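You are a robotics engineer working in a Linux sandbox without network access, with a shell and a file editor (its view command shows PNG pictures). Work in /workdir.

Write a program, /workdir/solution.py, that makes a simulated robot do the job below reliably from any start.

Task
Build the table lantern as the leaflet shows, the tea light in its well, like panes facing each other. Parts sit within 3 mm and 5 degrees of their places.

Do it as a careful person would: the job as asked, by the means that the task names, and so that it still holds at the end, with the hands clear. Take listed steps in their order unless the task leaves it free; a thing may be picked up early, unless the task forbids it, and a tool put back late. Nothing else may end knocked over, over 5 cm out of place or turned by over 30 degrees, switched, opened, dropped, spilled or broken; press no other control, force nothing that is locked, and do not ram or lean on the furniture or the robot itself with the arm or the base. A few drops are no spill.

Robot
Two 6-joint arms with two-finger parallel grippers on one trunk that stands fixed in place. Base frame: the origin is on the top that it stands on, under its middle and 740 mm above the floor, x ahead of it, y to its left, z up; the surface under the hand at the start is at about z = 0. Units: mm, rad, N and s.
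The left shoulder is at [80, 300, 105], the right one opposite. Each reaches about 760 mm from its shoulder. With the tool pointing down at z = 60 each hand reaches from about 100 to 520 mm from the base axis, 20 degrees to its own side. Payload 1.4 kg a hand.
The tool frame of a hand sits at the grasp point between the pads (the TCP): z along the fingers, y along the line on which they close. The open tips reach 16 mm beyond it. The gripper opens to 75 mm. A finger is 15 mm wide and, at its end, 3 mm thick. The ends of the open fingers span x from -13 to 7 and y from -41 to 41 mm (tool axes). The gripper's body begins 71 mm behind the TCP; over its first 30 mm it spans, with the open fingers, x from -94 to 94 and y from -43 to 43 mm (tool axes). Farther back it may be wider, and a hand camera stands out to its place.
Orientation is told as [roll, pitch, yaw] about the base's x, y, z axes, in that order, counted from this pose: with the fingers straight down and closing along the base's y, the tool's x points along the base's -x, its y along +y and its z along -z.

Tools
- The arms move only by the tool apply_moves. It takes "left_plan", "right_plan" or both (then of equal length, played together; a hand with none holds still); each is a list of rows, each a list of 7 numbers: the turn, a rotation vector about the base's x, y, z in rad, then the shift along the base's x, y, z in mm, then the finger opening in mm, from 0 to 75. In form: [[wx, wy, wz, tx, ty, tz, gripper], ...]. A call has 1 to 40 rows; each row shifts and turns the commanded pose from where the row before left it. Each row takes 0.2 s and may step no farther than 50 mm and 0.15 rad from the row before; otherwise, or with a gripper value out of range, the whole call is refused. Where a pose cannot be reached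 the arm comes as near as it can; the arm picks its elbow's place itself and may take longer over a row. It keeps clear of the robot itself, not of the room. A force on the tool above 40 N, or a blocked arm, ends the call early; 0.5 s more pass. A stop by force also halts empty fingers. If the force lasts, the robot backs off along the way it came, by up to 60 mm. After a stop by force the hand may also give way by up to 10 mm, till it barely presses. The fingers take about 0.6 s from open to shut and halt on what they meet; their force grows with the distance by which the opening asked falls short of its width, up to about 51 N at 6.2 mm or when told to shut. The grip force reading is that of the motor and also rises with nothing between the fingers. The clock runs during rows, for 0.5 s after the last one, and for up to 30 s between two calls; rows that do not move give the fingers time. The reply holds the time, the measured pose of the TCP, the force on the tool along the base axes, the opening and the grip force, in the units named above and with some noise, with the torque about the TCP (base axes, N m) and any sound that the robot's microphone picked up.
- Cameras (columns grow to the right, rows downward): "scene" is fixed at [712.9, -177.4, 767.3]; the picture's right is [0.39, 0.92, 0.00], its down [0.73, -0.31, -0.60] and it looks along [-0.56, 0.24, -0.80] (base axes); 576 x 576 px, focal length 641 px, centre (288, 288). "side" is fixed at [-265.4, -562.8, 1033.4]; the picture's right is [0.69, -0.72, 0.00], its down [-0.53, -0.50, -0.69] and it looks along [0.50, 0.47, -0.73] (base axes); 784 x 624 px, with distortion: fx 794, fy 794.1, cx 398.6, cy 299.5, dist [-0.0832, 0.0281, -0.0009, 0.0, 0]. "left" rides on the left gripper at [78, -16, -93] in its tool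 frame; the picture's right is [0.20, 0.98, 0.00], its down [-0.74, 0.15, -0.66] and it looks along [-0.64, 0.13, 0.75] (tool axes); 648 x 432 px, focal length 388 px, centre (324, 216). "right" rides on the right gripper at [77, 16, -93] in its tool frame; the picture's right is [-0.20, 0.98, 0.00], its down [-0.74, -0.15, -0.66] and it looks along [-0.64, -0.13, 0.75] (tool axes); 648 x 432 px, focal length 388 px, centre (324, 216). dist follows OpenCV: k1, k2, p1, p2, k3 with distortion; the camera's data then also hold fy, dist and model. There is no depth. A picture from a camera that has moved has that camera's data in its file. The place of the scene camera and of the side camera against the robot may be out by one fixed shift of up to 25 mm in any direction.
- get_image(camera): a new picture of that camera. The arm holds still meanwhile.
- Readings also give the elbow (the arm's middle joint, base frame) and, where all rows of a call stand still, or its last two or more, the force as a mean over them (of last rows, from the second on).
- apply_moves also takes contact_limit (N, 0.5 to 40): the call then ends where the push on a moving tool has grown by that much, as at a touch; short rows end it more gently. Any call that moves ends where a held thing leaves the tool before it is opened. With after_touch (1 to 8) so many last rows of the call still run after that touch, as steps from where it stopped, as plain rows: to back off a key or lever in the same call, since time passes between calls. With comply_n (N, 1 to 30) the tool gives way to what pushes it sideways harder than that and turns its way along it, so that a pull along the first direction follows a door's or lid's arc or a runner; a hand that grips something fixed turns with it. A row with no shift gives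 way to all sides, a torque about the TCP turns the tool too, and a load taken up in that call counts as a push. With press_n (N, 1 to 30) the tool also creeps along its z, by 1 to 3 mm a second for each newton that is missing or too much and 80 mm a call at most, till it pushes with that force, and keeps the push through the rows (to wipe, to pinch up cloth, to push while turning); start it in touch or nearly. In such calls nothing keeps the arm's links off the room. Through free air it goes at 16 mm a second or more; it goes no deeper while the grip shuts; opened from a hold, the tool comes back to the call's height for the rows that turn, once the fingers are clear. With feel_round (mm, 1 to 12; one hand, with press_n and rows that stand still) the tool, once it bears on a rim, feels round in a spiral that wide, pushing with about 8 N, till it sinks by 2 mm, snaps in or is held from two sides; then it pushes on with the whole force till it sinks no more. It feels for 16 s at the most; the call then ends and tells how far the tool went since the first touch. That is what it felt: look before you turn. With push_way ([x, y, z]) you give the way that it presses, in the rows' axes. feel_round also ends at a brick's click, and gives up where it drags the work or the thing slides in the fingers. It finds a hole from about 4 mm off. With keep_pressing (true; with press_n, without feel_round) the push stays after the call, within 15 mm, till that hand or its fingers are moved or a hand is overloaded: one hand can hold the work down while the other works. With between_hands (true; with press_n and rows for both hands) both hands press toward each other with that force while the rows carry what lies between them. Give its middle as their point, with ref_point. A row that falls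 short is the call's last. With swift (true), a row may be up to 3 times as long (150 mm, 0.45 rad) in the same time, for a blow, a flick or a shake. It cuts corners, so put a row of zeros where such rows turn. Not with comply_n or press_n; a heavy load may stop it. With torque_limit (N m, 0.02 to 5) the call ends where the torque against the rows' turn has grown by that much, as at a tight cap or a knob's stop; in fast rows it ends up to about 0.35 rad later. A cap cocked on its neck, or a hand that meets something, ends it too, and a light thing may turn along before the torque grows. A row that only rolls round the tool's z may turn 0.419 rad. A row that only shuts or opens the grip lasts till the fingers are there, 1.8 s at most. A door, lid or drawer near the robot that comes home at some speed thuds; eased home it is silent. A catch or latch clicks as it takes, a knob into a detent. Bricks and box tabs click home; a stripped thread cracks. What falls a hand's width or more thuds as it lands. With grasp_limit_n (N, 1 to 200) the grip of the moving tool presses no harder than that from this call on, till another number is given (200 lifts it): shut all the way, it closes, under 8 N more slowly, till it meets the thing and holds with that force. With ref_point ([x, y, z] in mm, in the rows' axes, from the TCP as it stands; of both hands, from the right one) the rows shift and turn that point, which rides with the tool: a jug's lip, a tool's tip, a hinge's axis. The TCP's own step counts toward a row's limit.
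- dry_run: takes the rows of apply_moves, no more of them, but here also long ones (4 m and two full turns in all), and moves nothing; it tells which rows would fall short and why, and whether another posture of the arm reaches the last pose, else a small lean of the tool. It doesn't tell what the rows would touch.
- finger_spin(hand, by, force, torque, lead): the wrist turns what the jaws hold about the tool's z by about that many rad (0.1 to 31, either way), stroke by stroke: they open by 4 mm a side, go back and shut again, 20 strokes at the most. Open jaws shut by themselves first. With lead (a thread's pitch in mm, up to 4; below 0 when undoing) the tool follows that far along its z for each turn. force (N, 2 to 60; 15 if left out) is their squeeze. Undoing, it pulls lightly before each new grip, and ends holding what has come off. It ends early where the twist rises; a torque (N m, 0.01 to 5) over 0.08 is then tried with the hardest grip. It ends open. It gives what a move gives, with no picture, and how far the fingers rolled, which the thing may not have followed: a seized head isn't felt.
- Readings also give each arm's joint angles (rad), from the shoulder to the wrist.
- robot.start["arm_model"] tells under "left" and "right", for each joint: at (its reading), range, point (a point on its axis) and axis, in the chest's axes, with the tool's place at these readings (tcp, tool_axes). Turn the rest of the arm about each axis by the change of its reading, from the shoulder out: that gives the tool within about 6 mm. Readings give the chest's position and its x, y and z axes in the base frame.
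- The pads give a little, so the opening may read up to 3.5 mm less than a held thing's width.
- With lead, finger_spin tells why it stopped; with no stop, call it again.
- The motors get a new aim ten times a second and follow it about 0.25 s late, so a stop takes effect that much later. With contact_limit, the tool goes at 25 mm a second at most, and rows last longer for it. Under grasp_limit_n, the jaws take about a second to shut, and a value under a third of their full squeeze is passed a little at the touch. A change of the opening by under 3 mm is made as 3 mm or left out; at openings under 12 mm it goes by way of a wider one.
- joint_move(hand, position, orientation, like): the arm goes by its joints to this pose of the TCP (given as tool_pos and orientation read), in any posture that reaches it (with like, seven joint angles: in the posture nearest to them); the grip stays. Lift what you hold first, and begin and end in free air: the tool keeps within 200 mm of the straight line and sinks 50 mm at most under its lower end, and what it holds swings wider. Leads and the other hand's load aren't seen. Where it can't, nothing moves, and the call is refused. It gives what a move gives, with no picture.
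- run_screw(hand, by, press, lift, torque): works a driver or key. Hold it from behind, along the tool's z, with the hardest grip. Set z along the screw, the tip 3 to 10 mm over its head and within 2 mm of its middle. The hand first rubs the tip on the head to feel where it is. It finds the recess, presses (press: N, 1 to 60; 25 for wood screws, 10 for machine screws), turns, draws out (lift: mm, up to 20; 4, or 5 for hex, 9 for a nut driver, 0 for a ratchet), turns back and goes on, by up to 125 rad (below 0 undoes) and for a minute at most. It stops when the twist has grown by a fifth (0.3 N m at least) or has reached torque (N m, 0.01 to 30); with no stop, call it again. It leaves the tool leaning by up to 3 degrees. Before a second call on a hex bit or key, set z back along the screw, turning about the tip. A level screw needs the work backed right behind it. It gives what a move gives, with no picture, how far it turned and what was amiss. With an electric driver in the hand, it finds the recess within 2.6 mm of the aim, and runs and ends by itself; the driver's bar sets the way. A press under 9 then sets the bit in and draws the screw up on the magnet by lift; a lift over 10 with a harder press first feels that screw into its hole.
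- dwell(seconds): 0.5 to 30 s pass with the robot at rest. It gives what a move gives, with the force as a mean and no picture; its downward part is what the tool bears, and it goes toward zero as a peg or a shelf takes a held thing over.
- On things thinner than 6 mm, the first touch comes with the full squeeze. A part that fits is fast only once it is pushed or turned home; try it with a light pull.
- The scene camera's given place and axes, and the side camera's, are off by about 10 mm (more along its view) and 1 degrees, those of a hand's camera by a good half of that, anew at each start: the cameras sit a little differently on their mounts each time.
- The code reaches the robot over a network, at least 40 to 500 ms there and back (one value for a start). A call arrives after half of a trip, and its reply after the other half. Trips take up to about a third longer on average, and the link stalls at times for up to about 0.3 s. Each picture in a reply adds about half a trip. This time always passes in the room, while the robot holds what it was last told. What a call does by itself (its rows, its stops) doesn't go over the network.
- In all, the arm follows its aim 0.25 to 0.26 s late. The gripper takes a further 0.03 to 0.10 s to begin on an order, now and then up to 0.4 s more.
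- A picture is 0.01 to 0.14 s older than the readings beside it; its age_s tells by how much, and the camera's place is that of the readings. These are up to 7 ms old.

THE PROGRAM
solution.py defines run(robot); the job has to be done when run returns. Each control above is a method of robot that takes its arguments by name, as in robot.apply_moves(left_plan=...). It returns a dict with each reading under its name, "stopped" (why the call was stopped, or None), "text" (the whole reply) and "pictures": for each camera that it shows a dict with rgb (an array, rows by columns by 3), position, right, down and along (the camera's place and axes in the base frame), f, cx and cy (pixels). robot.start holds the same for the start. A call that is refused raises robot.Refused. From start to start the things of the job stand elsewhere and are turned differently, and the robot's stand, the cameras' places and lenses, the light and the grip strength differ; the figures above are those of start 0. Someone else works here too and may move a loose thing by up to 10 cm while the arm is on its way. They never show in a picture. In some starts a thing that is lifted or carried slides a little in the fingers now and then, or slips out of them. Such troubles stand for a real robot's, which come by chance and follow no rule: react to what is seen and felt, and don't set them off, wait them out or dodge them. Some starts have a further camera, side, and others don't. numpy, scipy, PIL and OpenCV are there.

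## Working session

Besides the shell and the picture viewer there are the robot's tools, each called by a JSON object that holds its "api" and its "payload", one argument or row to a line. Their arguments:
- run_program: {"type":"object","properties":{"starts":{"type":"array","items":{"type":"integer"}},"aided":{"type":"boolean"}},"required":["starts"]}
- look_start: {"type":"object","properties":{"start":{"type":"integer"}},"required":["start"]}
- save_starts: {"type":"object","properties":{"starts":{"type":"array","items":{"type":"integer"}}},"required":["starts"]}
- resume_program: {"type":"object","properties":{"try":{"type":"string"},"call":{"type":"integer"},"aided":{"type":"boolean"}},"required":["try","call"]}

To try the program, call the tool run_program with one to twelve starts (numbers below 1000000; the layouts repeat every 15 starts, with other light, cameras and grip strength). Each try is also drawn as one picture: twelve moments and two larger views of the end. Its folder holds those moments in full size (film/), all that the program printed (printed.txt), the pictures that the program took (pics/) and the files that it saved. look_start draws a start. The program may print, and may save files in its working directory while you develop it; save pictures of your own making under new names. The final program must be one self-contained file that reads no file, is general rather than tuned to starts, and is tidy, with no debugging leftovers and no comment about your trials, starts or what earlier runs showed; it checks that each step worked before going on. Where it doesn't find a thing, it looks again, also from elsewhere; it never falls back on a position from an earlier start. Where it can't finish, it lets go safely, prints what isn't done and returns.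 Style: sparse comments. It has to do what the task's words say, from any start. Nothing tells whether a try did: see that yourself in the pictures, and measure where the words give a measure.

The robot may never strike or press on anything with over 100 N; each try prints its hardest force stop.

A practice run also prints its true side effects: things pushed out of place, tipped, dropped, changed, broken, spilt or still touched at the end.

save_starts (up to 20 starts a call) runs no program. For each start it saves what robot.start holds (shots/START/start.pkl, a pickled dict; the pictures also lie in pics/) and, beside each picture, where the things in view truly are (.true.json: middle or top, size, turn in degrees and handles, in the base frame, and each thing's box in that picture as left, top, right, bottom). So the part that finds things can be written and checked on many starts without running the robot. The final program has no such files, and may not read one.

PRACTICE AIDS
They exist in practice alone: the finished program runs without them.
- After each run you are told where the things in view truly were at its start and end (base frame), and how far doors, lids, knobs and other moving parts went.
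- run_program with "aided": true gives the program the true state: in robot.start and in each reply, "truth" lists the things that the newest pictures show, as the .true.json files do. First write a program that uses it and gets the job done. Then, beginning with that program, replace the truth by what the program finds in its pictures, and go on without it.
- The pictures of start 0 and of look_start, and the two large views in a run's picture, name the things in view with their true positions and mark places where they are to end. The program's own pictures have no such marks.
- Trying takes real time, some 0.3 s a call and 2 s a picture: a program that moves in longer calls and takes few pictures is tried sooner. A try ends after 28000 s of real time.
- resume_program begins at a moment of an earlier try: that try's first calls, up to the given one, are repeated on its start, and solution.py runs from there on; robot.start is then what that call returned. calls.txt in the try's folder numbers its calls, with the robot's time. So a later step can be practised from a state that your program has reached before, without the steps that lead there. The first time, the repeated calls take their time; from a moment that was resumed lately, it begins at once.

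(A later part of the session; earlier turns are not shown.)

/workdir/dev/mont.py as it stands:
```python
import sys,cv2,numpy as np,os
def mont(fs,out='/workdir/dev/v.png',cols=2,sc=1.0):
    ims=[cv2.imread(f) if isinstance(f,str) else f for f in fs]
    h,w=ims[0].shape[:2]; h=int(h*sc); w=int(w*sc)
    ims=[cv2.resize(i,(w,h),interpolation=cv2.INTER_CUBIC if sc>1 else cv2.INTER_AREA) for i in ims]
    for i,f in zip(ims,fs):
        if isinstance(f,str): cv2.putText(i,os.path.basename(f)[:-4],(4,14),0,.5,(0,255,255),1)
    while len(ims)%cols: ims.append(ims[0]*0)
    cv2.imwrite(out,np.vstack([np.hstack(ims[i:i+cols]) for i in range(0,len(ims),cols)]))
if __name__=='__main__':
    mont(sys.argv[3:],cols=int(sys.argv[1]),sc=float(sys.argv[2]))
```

View /workdir/dev/v.png

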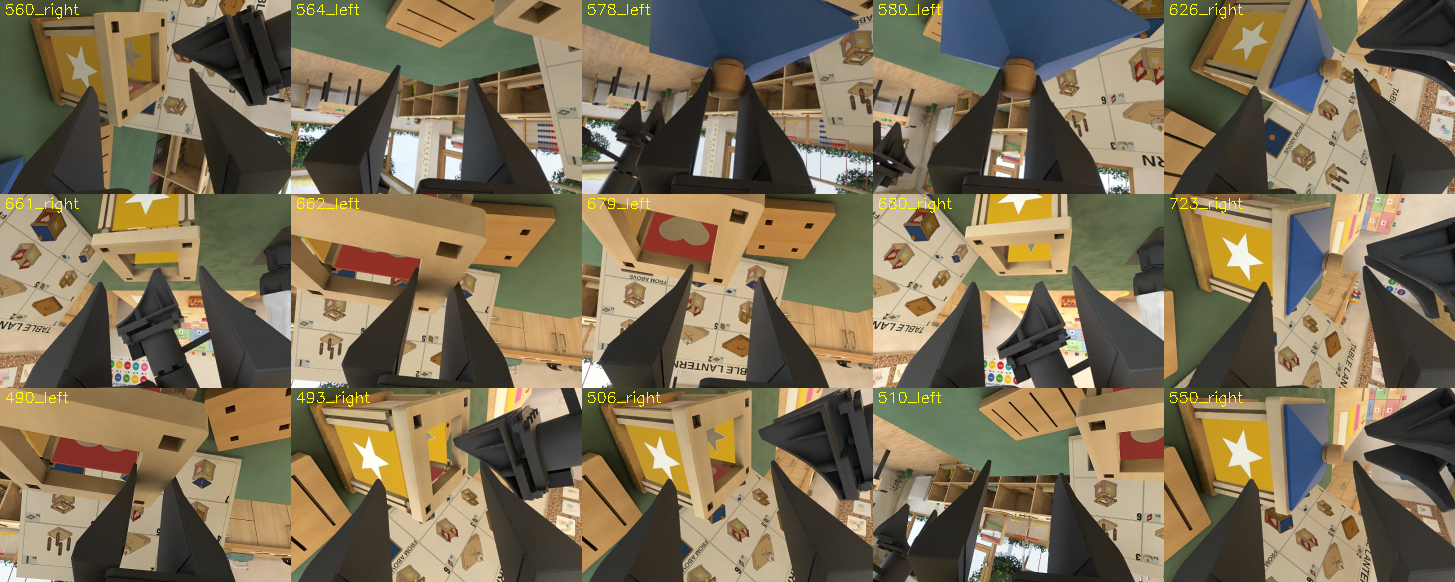

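```bash
cd /workdir/dev; F=""; for s in 157 162; do F="$F $(ls /tmp/pics/055_start$s/*.png | tail -n 46 | awk 'NR==4||NR==7||NR==10||NR==13' | tr '\n' ' ')"; done; python3 mont.py 4 0.5 $F
```

```text
(no output)
```

View /workdir/dev/v.png

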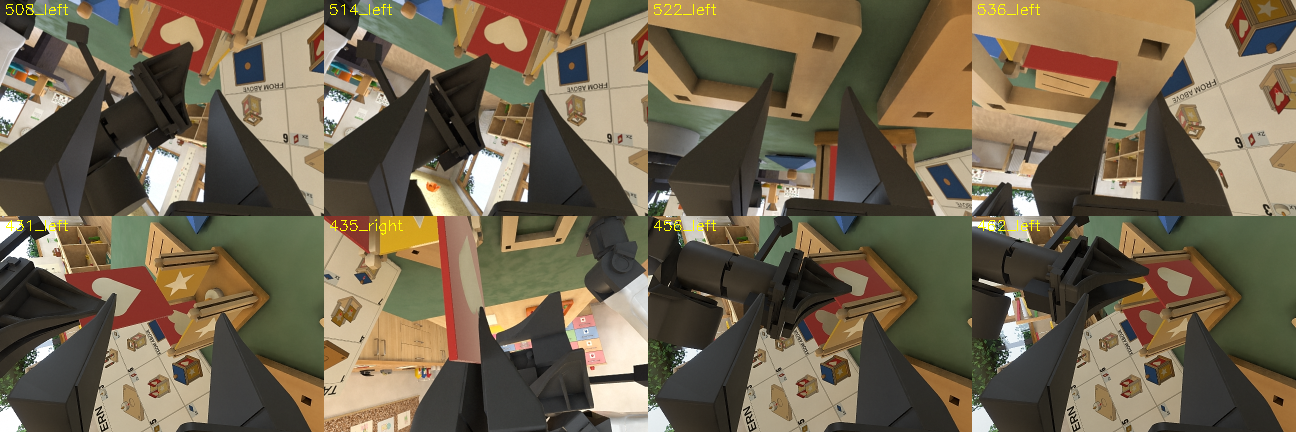

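{"api": "run_program", "payload": {
  "starts": [163,164,165,166]
}}

```text
start 163: the program ran to its end; ended at 887 s after 541 calls; force stops 0; side effects: none; picture: runs/061_start163/film.png
truly, at the start (base frame, mm): lantern base middle [327.0, 38.0, 10.0], turned -85.0 degrees; grooved post middle [360.0, 227.0, 77.0], turned -87.0 degrees; grooved post middle [363.0, 163.0, 77.0], turned -87.0 degrees; grooved post middle [427.0, 166.0, 77.0], turned -87.0 degrees; grooved post middle [424.0, 230.0, 77.0], turned -87.0 degrees; star pane middle [393.0, -106.0, 64.0], turned -9.0 degrees; heart pane middle [386.0, -150.0, 64.0], turned -9.0 degrees; star pane middle [379.0, -195.0, 64.0], turned -9.0 degrees; heart pane middle [372.0, -239.0, 64.0], turned -9.0 degrees; battery tea light middle [168.0, 39.0, 19.0], turned -94.0 degrees; top frame middle [232.0, 208.0, 8.0], turned -94.0 degrees; lantern roof middle [173.0, -148.0, 28.0], turned -116.0 degrees; post holder middle [393.0, 197.0, 11.0], turned -87.0 degrees; pane holder middle [382.0, -173.0, 12.0], turned -99.0 degrees; leaflet middle [587.0, 51.0, 133.0], turned -89.0 degrees
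truly, at the end (base frame, mm): lantern base middle [327.0, 38.0, 10.0], turned -85.0 degrees; grooved post middle [384.0, -9.0, 75.0], turned -174.0 degrees; grooved post middle [280.0, -18.0, 75.0], turned -175.0 degrees; grooved post middle [271.0, 86.0, 75.0], turned -175.0 degrees; grooved post middle [374.0, 95.0, 75.0], turned -175.0 degrees; heart pane middle [332.0, -13.0, 74.0], turned 5.0 degrees; star pane middle [378.0, 43.0, 74.0], turned -85.0 degrees; heart pane middle [322.0, 91.0, 74.0], turned 5.0 degrees; battery tea light middle [328.0, 39.0, 34.0], turned 74.0 degrees; top frame middle [327.0, 38.0, 138.0], turned 5.0 degrees; lantern roof middle [326.0, 37.0, 166.0], turned -85.0 degrees; post holder middle [393.0, 197.0, 11.0], turned -87.0 degrees; pane holder middle [382.0, -173.0, 12.0], turned -99.0 degrees
The lantern is built.

start 164: the program ran to its end; ended at 768 s after 609 calls; force stops 0; side effects: none; picture: runs/061_start164/film.png
truly, at the start (base frame, mm): lantern base middle [366.0, -28.0, 10.0], turned -93.0 degrees; grooved post middle [404.0, 205.0, 77.0], turned -74.0 degrees; grooved post middle [422.0, 144.0, 77.0], turned -74.0 degrees; grooved post middle [484.0, 161.0, 77.0], turned -74.0 degrees; grooved post middle [466.0, 223.0, 77.0], turned -74.0 degrees; star pane middle [442.0, -199.0, 64.0], turned 2.0 degrees; heart pane middle [443.0, -245.0, 64.0], turned 2.0 degrees; star pane middle [445.0, -289.0, 64.0], turned 2.0 degrees; heart pane middle [446.0, -337.0, 64.0], turned 2.0 degrees; battery tea light middle [192.0, -77.0, 19.0], turned -72.0 degrees; top frame middle [232.0, 155.0, 8.0], turned -116.0 degrees; lantern roof middle [209.0, -215.0, 28.0], turned -109.0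 degrees; pane holder middle [444.0, -267.0, 12.0], turned -88.0 degrees; post holder middle [444.0, 183.0, 11.0], turned -74.0 degrees; leaflet middle [654.0, -43.0, 133.0], turned -90.0 degrees
truly, at the end (base frame, mm): lantern base middle [366.0, -28.0, 10.0], turned -93.0 degrees; grooved post middle [415.0, -83.0, 75.0], turned -94.0 degrees; grooved post middle [421.0, 21.0, 75.0], turned -94.0 degrees; grooved post middle [317.0, 27.0, 75.0], turned 177.0 degrees; grooved post middle [311.0, -77.0, 75.0], turned 177.0 degrees; star pane middle [314.0, -25.0, 74.0], turned 87.0 degrees; heart pane middle [370.0, 23.0, 74.0], turned -3.0 degrees; star pane middle [418.0, -31.0, 74.0], turned 86.0 degrees; heart pane middle [362.0, -80.0, 74.0], turned -3.0 degrees; battery tea light middle [366.0, -29.0, 34.0], turned -140.0 degrees; top frame middle [366.0, -29.0, 138.0], turned -93.0 degrees; lantern roof middle [366.0, -29.0, 166.0], turned 177.0 degrees; pane holder middle [444.0, -267.0, 12.0], turned -88.0 degrees; post holder middle [444.0, 183.0, 11.0], turned -74.0 degrees
Setback: something isn't where it was.
Setback: the tea light isn't seated.
The lantern is built.

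start 165: the program ran to its end; ended at 686 s after 566 calls; force stops 0; side effects: none; picture: runs/061_start165/film.png
truly, at the start (base frame, mm): lantern base middle [350.0, -18.0, 10.0], turned -121.0 degrees; grooved post middle [365.0, 222.0, 77.0], turned -77.0 degrees; grooved post middle [379.0, 159.0, 77.0], turned -77.0 degrees; grooved post middle [441.0, 173.0, 77.0], turned -77.0 degrees; grooved post middle [427.0, 236.0, 77.0], turned -77.0 degrees; star pane middle [404.0, -169.0, 64.0], turned -11.0 degrees; heart pane middle [395.0, -213.0, 64.0], turned -11.0 degrees; star pane middle [386.0, -257.0, 64.0], turned -11.0 degrees; heart pane middle [378.0, -302.0, 64.0], turned -11.0 degrees; battery tea light middle [211.0, -5.0, 19.0], turned -97.0 degrees; top frame middle [232.0, 208.0, 8.0], turned -104.0 degrees; lantern roof middle [202.0, -226.0, 28.0], turned -89.0 degrees; post holder middle [403.0, 198.0, 11.0], turned -77.0 degrees; pane holder middle [391.0, -235.0, 12.0], turned -101.0 degrees; leaflet middle [591.0, 22.0, 133.0], turned -89.0 degrees
truly, at the end (base frame, mm): lantern base middle [350.0, -18.0, 10.0], turned -122.0 degrees; grooved post middle [367.0, -90.0, 75.0], turned -122.0 degrees; grooved post middle [422.0, -2.0, 75.0], turned -122.0 degrees; grooved post middle [333.0, 53.0, 75.0], turned -122.0 degrees; grooved post middle [278.0, -35.0, 75.0], turned -122.0 degrees; star pane middle [306.0, 9.0, 74.0], turned 58.0 degrees; star pane middle [394.0, -46.0, 74.0], turned 58.0 degrees; heart pane middle [377.0, 25.0, 74.0], turned 148.0 degrees; battery tea light middle [350.0, -18.0, 34.0], turned 2.0 degrees; top frame middle [350.0, -19.0, 138.0], turned -32.0 degrees; lantern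 roof middle [350.0, -19.0, 166.0], turned -32.0 degrees; pane holder middle [391.0, -235.0, 12.0], turned -101.0 degrees; post holder middle [403.0, 198.0, 11.0], turned -77.0 degrees
The lantern is built.

start 166: the program ran to its end; ended at 744 s after 546 calls; force stops 0; side effects: none; picture: runs/061_start166/film.png
truly, at the start (base frame, mm): lantern base middle [319.0, 12.0, 10.0], turned -120.0 degrees; grooved post middle [368.0, 243.0, 77.0], turned -96.0 degrees; grooved post middle [362.0, 180.0, 77.0], turned -96.0 degrees; grooved post middle [425.0, 173.0, 77.0], turned -96.0 degrees; grooved post middle [432.0, 237.0, 77.0], turned -96.0 degrees; star pane middle [408.0, -182.0, 64.0], turned 0.0 degrees; heart pane middle [408.0, -227.0, 64.0], turned 0.0 degrees; star pane middle [407.0, -272.0, 64.0], turned 0.0 degrees; heart pane middle [407.0, -318.0, 64.0], turned 0.0 degrees; battery tea light middle [177.0, -3.0, 19.0], turned -111.0 degrees; top frame middle [105.0, 122.0, 8.0], turned -95.0 degrees; lantern roof middle [128.0, -120.0, 28.0], turned -83.0 degrees; pane holder middle [408.0, -250.0, 12.0], turned -90.0 degrees; post holder middle [397.0, 208.0, 11.0], turned -96.0 degrees; leaflet middle [605.0, 2.0, 133.0], turned -92.0 degrees
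truly, at the end (base frame, mm): lantern base middle [319.0, 12.0, 10.0], turned -120.0 degrees; grooved post middle [337.0, -59.0, 75.0], turned -120.0 degrees; grooved post middle [390.0, 31.0, 75.0], turned -120.0 degrees; grooved post middle [299.0, 83.0, 75.0], turned -122.0 degrees; grooved post middle [247.0, -7.0, 75.0], turned -120.0 degrees; star pane middle [273.0, 38.0, 74.0], turned 60.0 degrees; heart pane middle [292.0, -34.0, 74.0], turned 150.0 degrees; star pane middle [363.0, -14.0, 74.0], turned 60.0 degrees; heart pane middle [345.0, 57.0, 74.0], turned 150.0 degrees; battery tea light middle [318.0, 12.0, 34.0], turned -157.0 degrees; top frame middle [318.0, 11.0, 138.0], turned -120.0 degrees; lantern roof middle [317.0, 12.0, 166.0], turned -30.0 degrees; pane holder middle [407.0, -250.0, 12.0], turned -90.0 degrees; post holder middle [396.0, 208.0, 11.0], turned -96.0 degrees
The lantern is built.
```

```bash
cd /workdir; for d in runs/061_*; do mv $d/pics /tmp/pics/$(basename $d); done; cmp solution.py dev/final_054.py && cmp solution.py runs/061_start166/solution.py && echo final; cd dev; F=""; for s in 163 165; do F="$F $(ls /tmp/pics/061_start$s/*.png | tail -n 40 | awk 'NR==3||NR==5||NR==15||NR==16||NR==20||NR==40' | tr '\n' ' ')"; done; F="$F $(ls /tmp/pics/061_start164/*.png | grep -v /000 | awk 'NR==9||NR==12||NR==14||NR==16||NR==18||NR==20||NR==24||NR==27||NR==28||NR==29||NR==30||NR==31'| tr '\n' ' ')"; python3 mont.py 6 0.38 $F
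```

```text
final
```

View /workdir/dev/v.png

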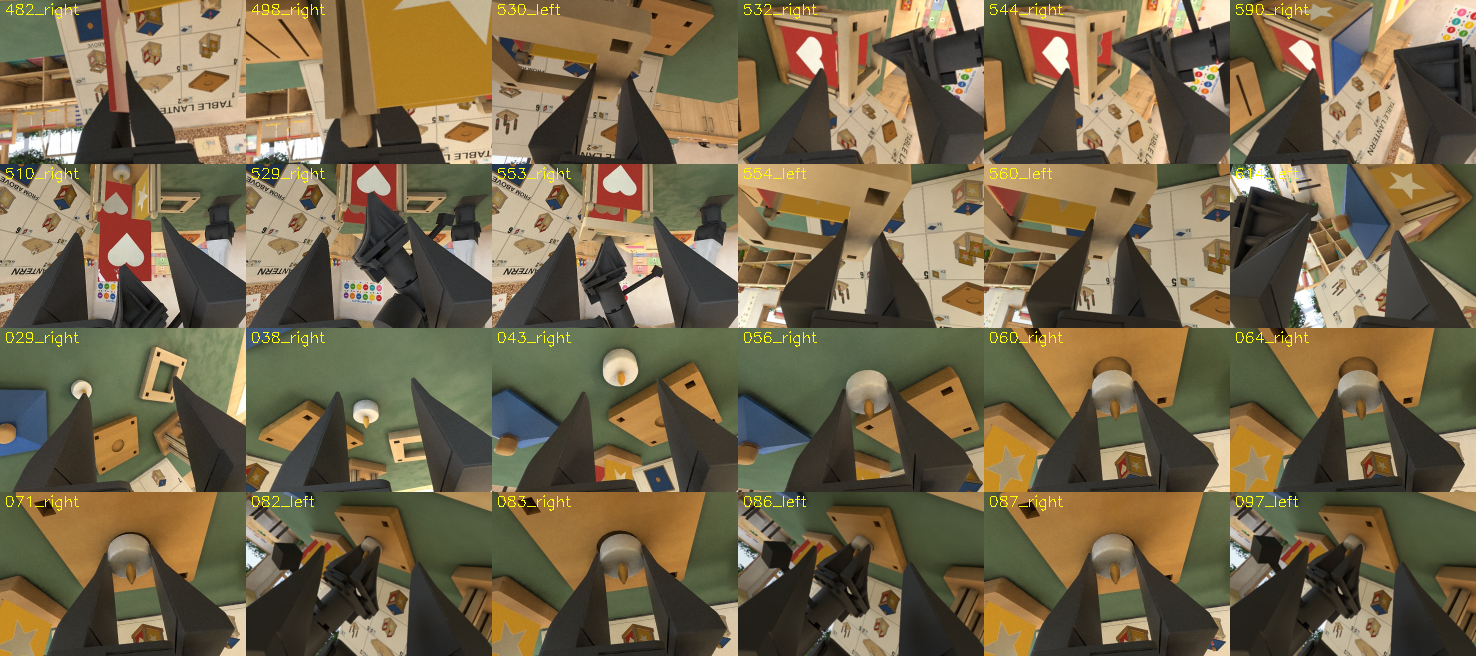

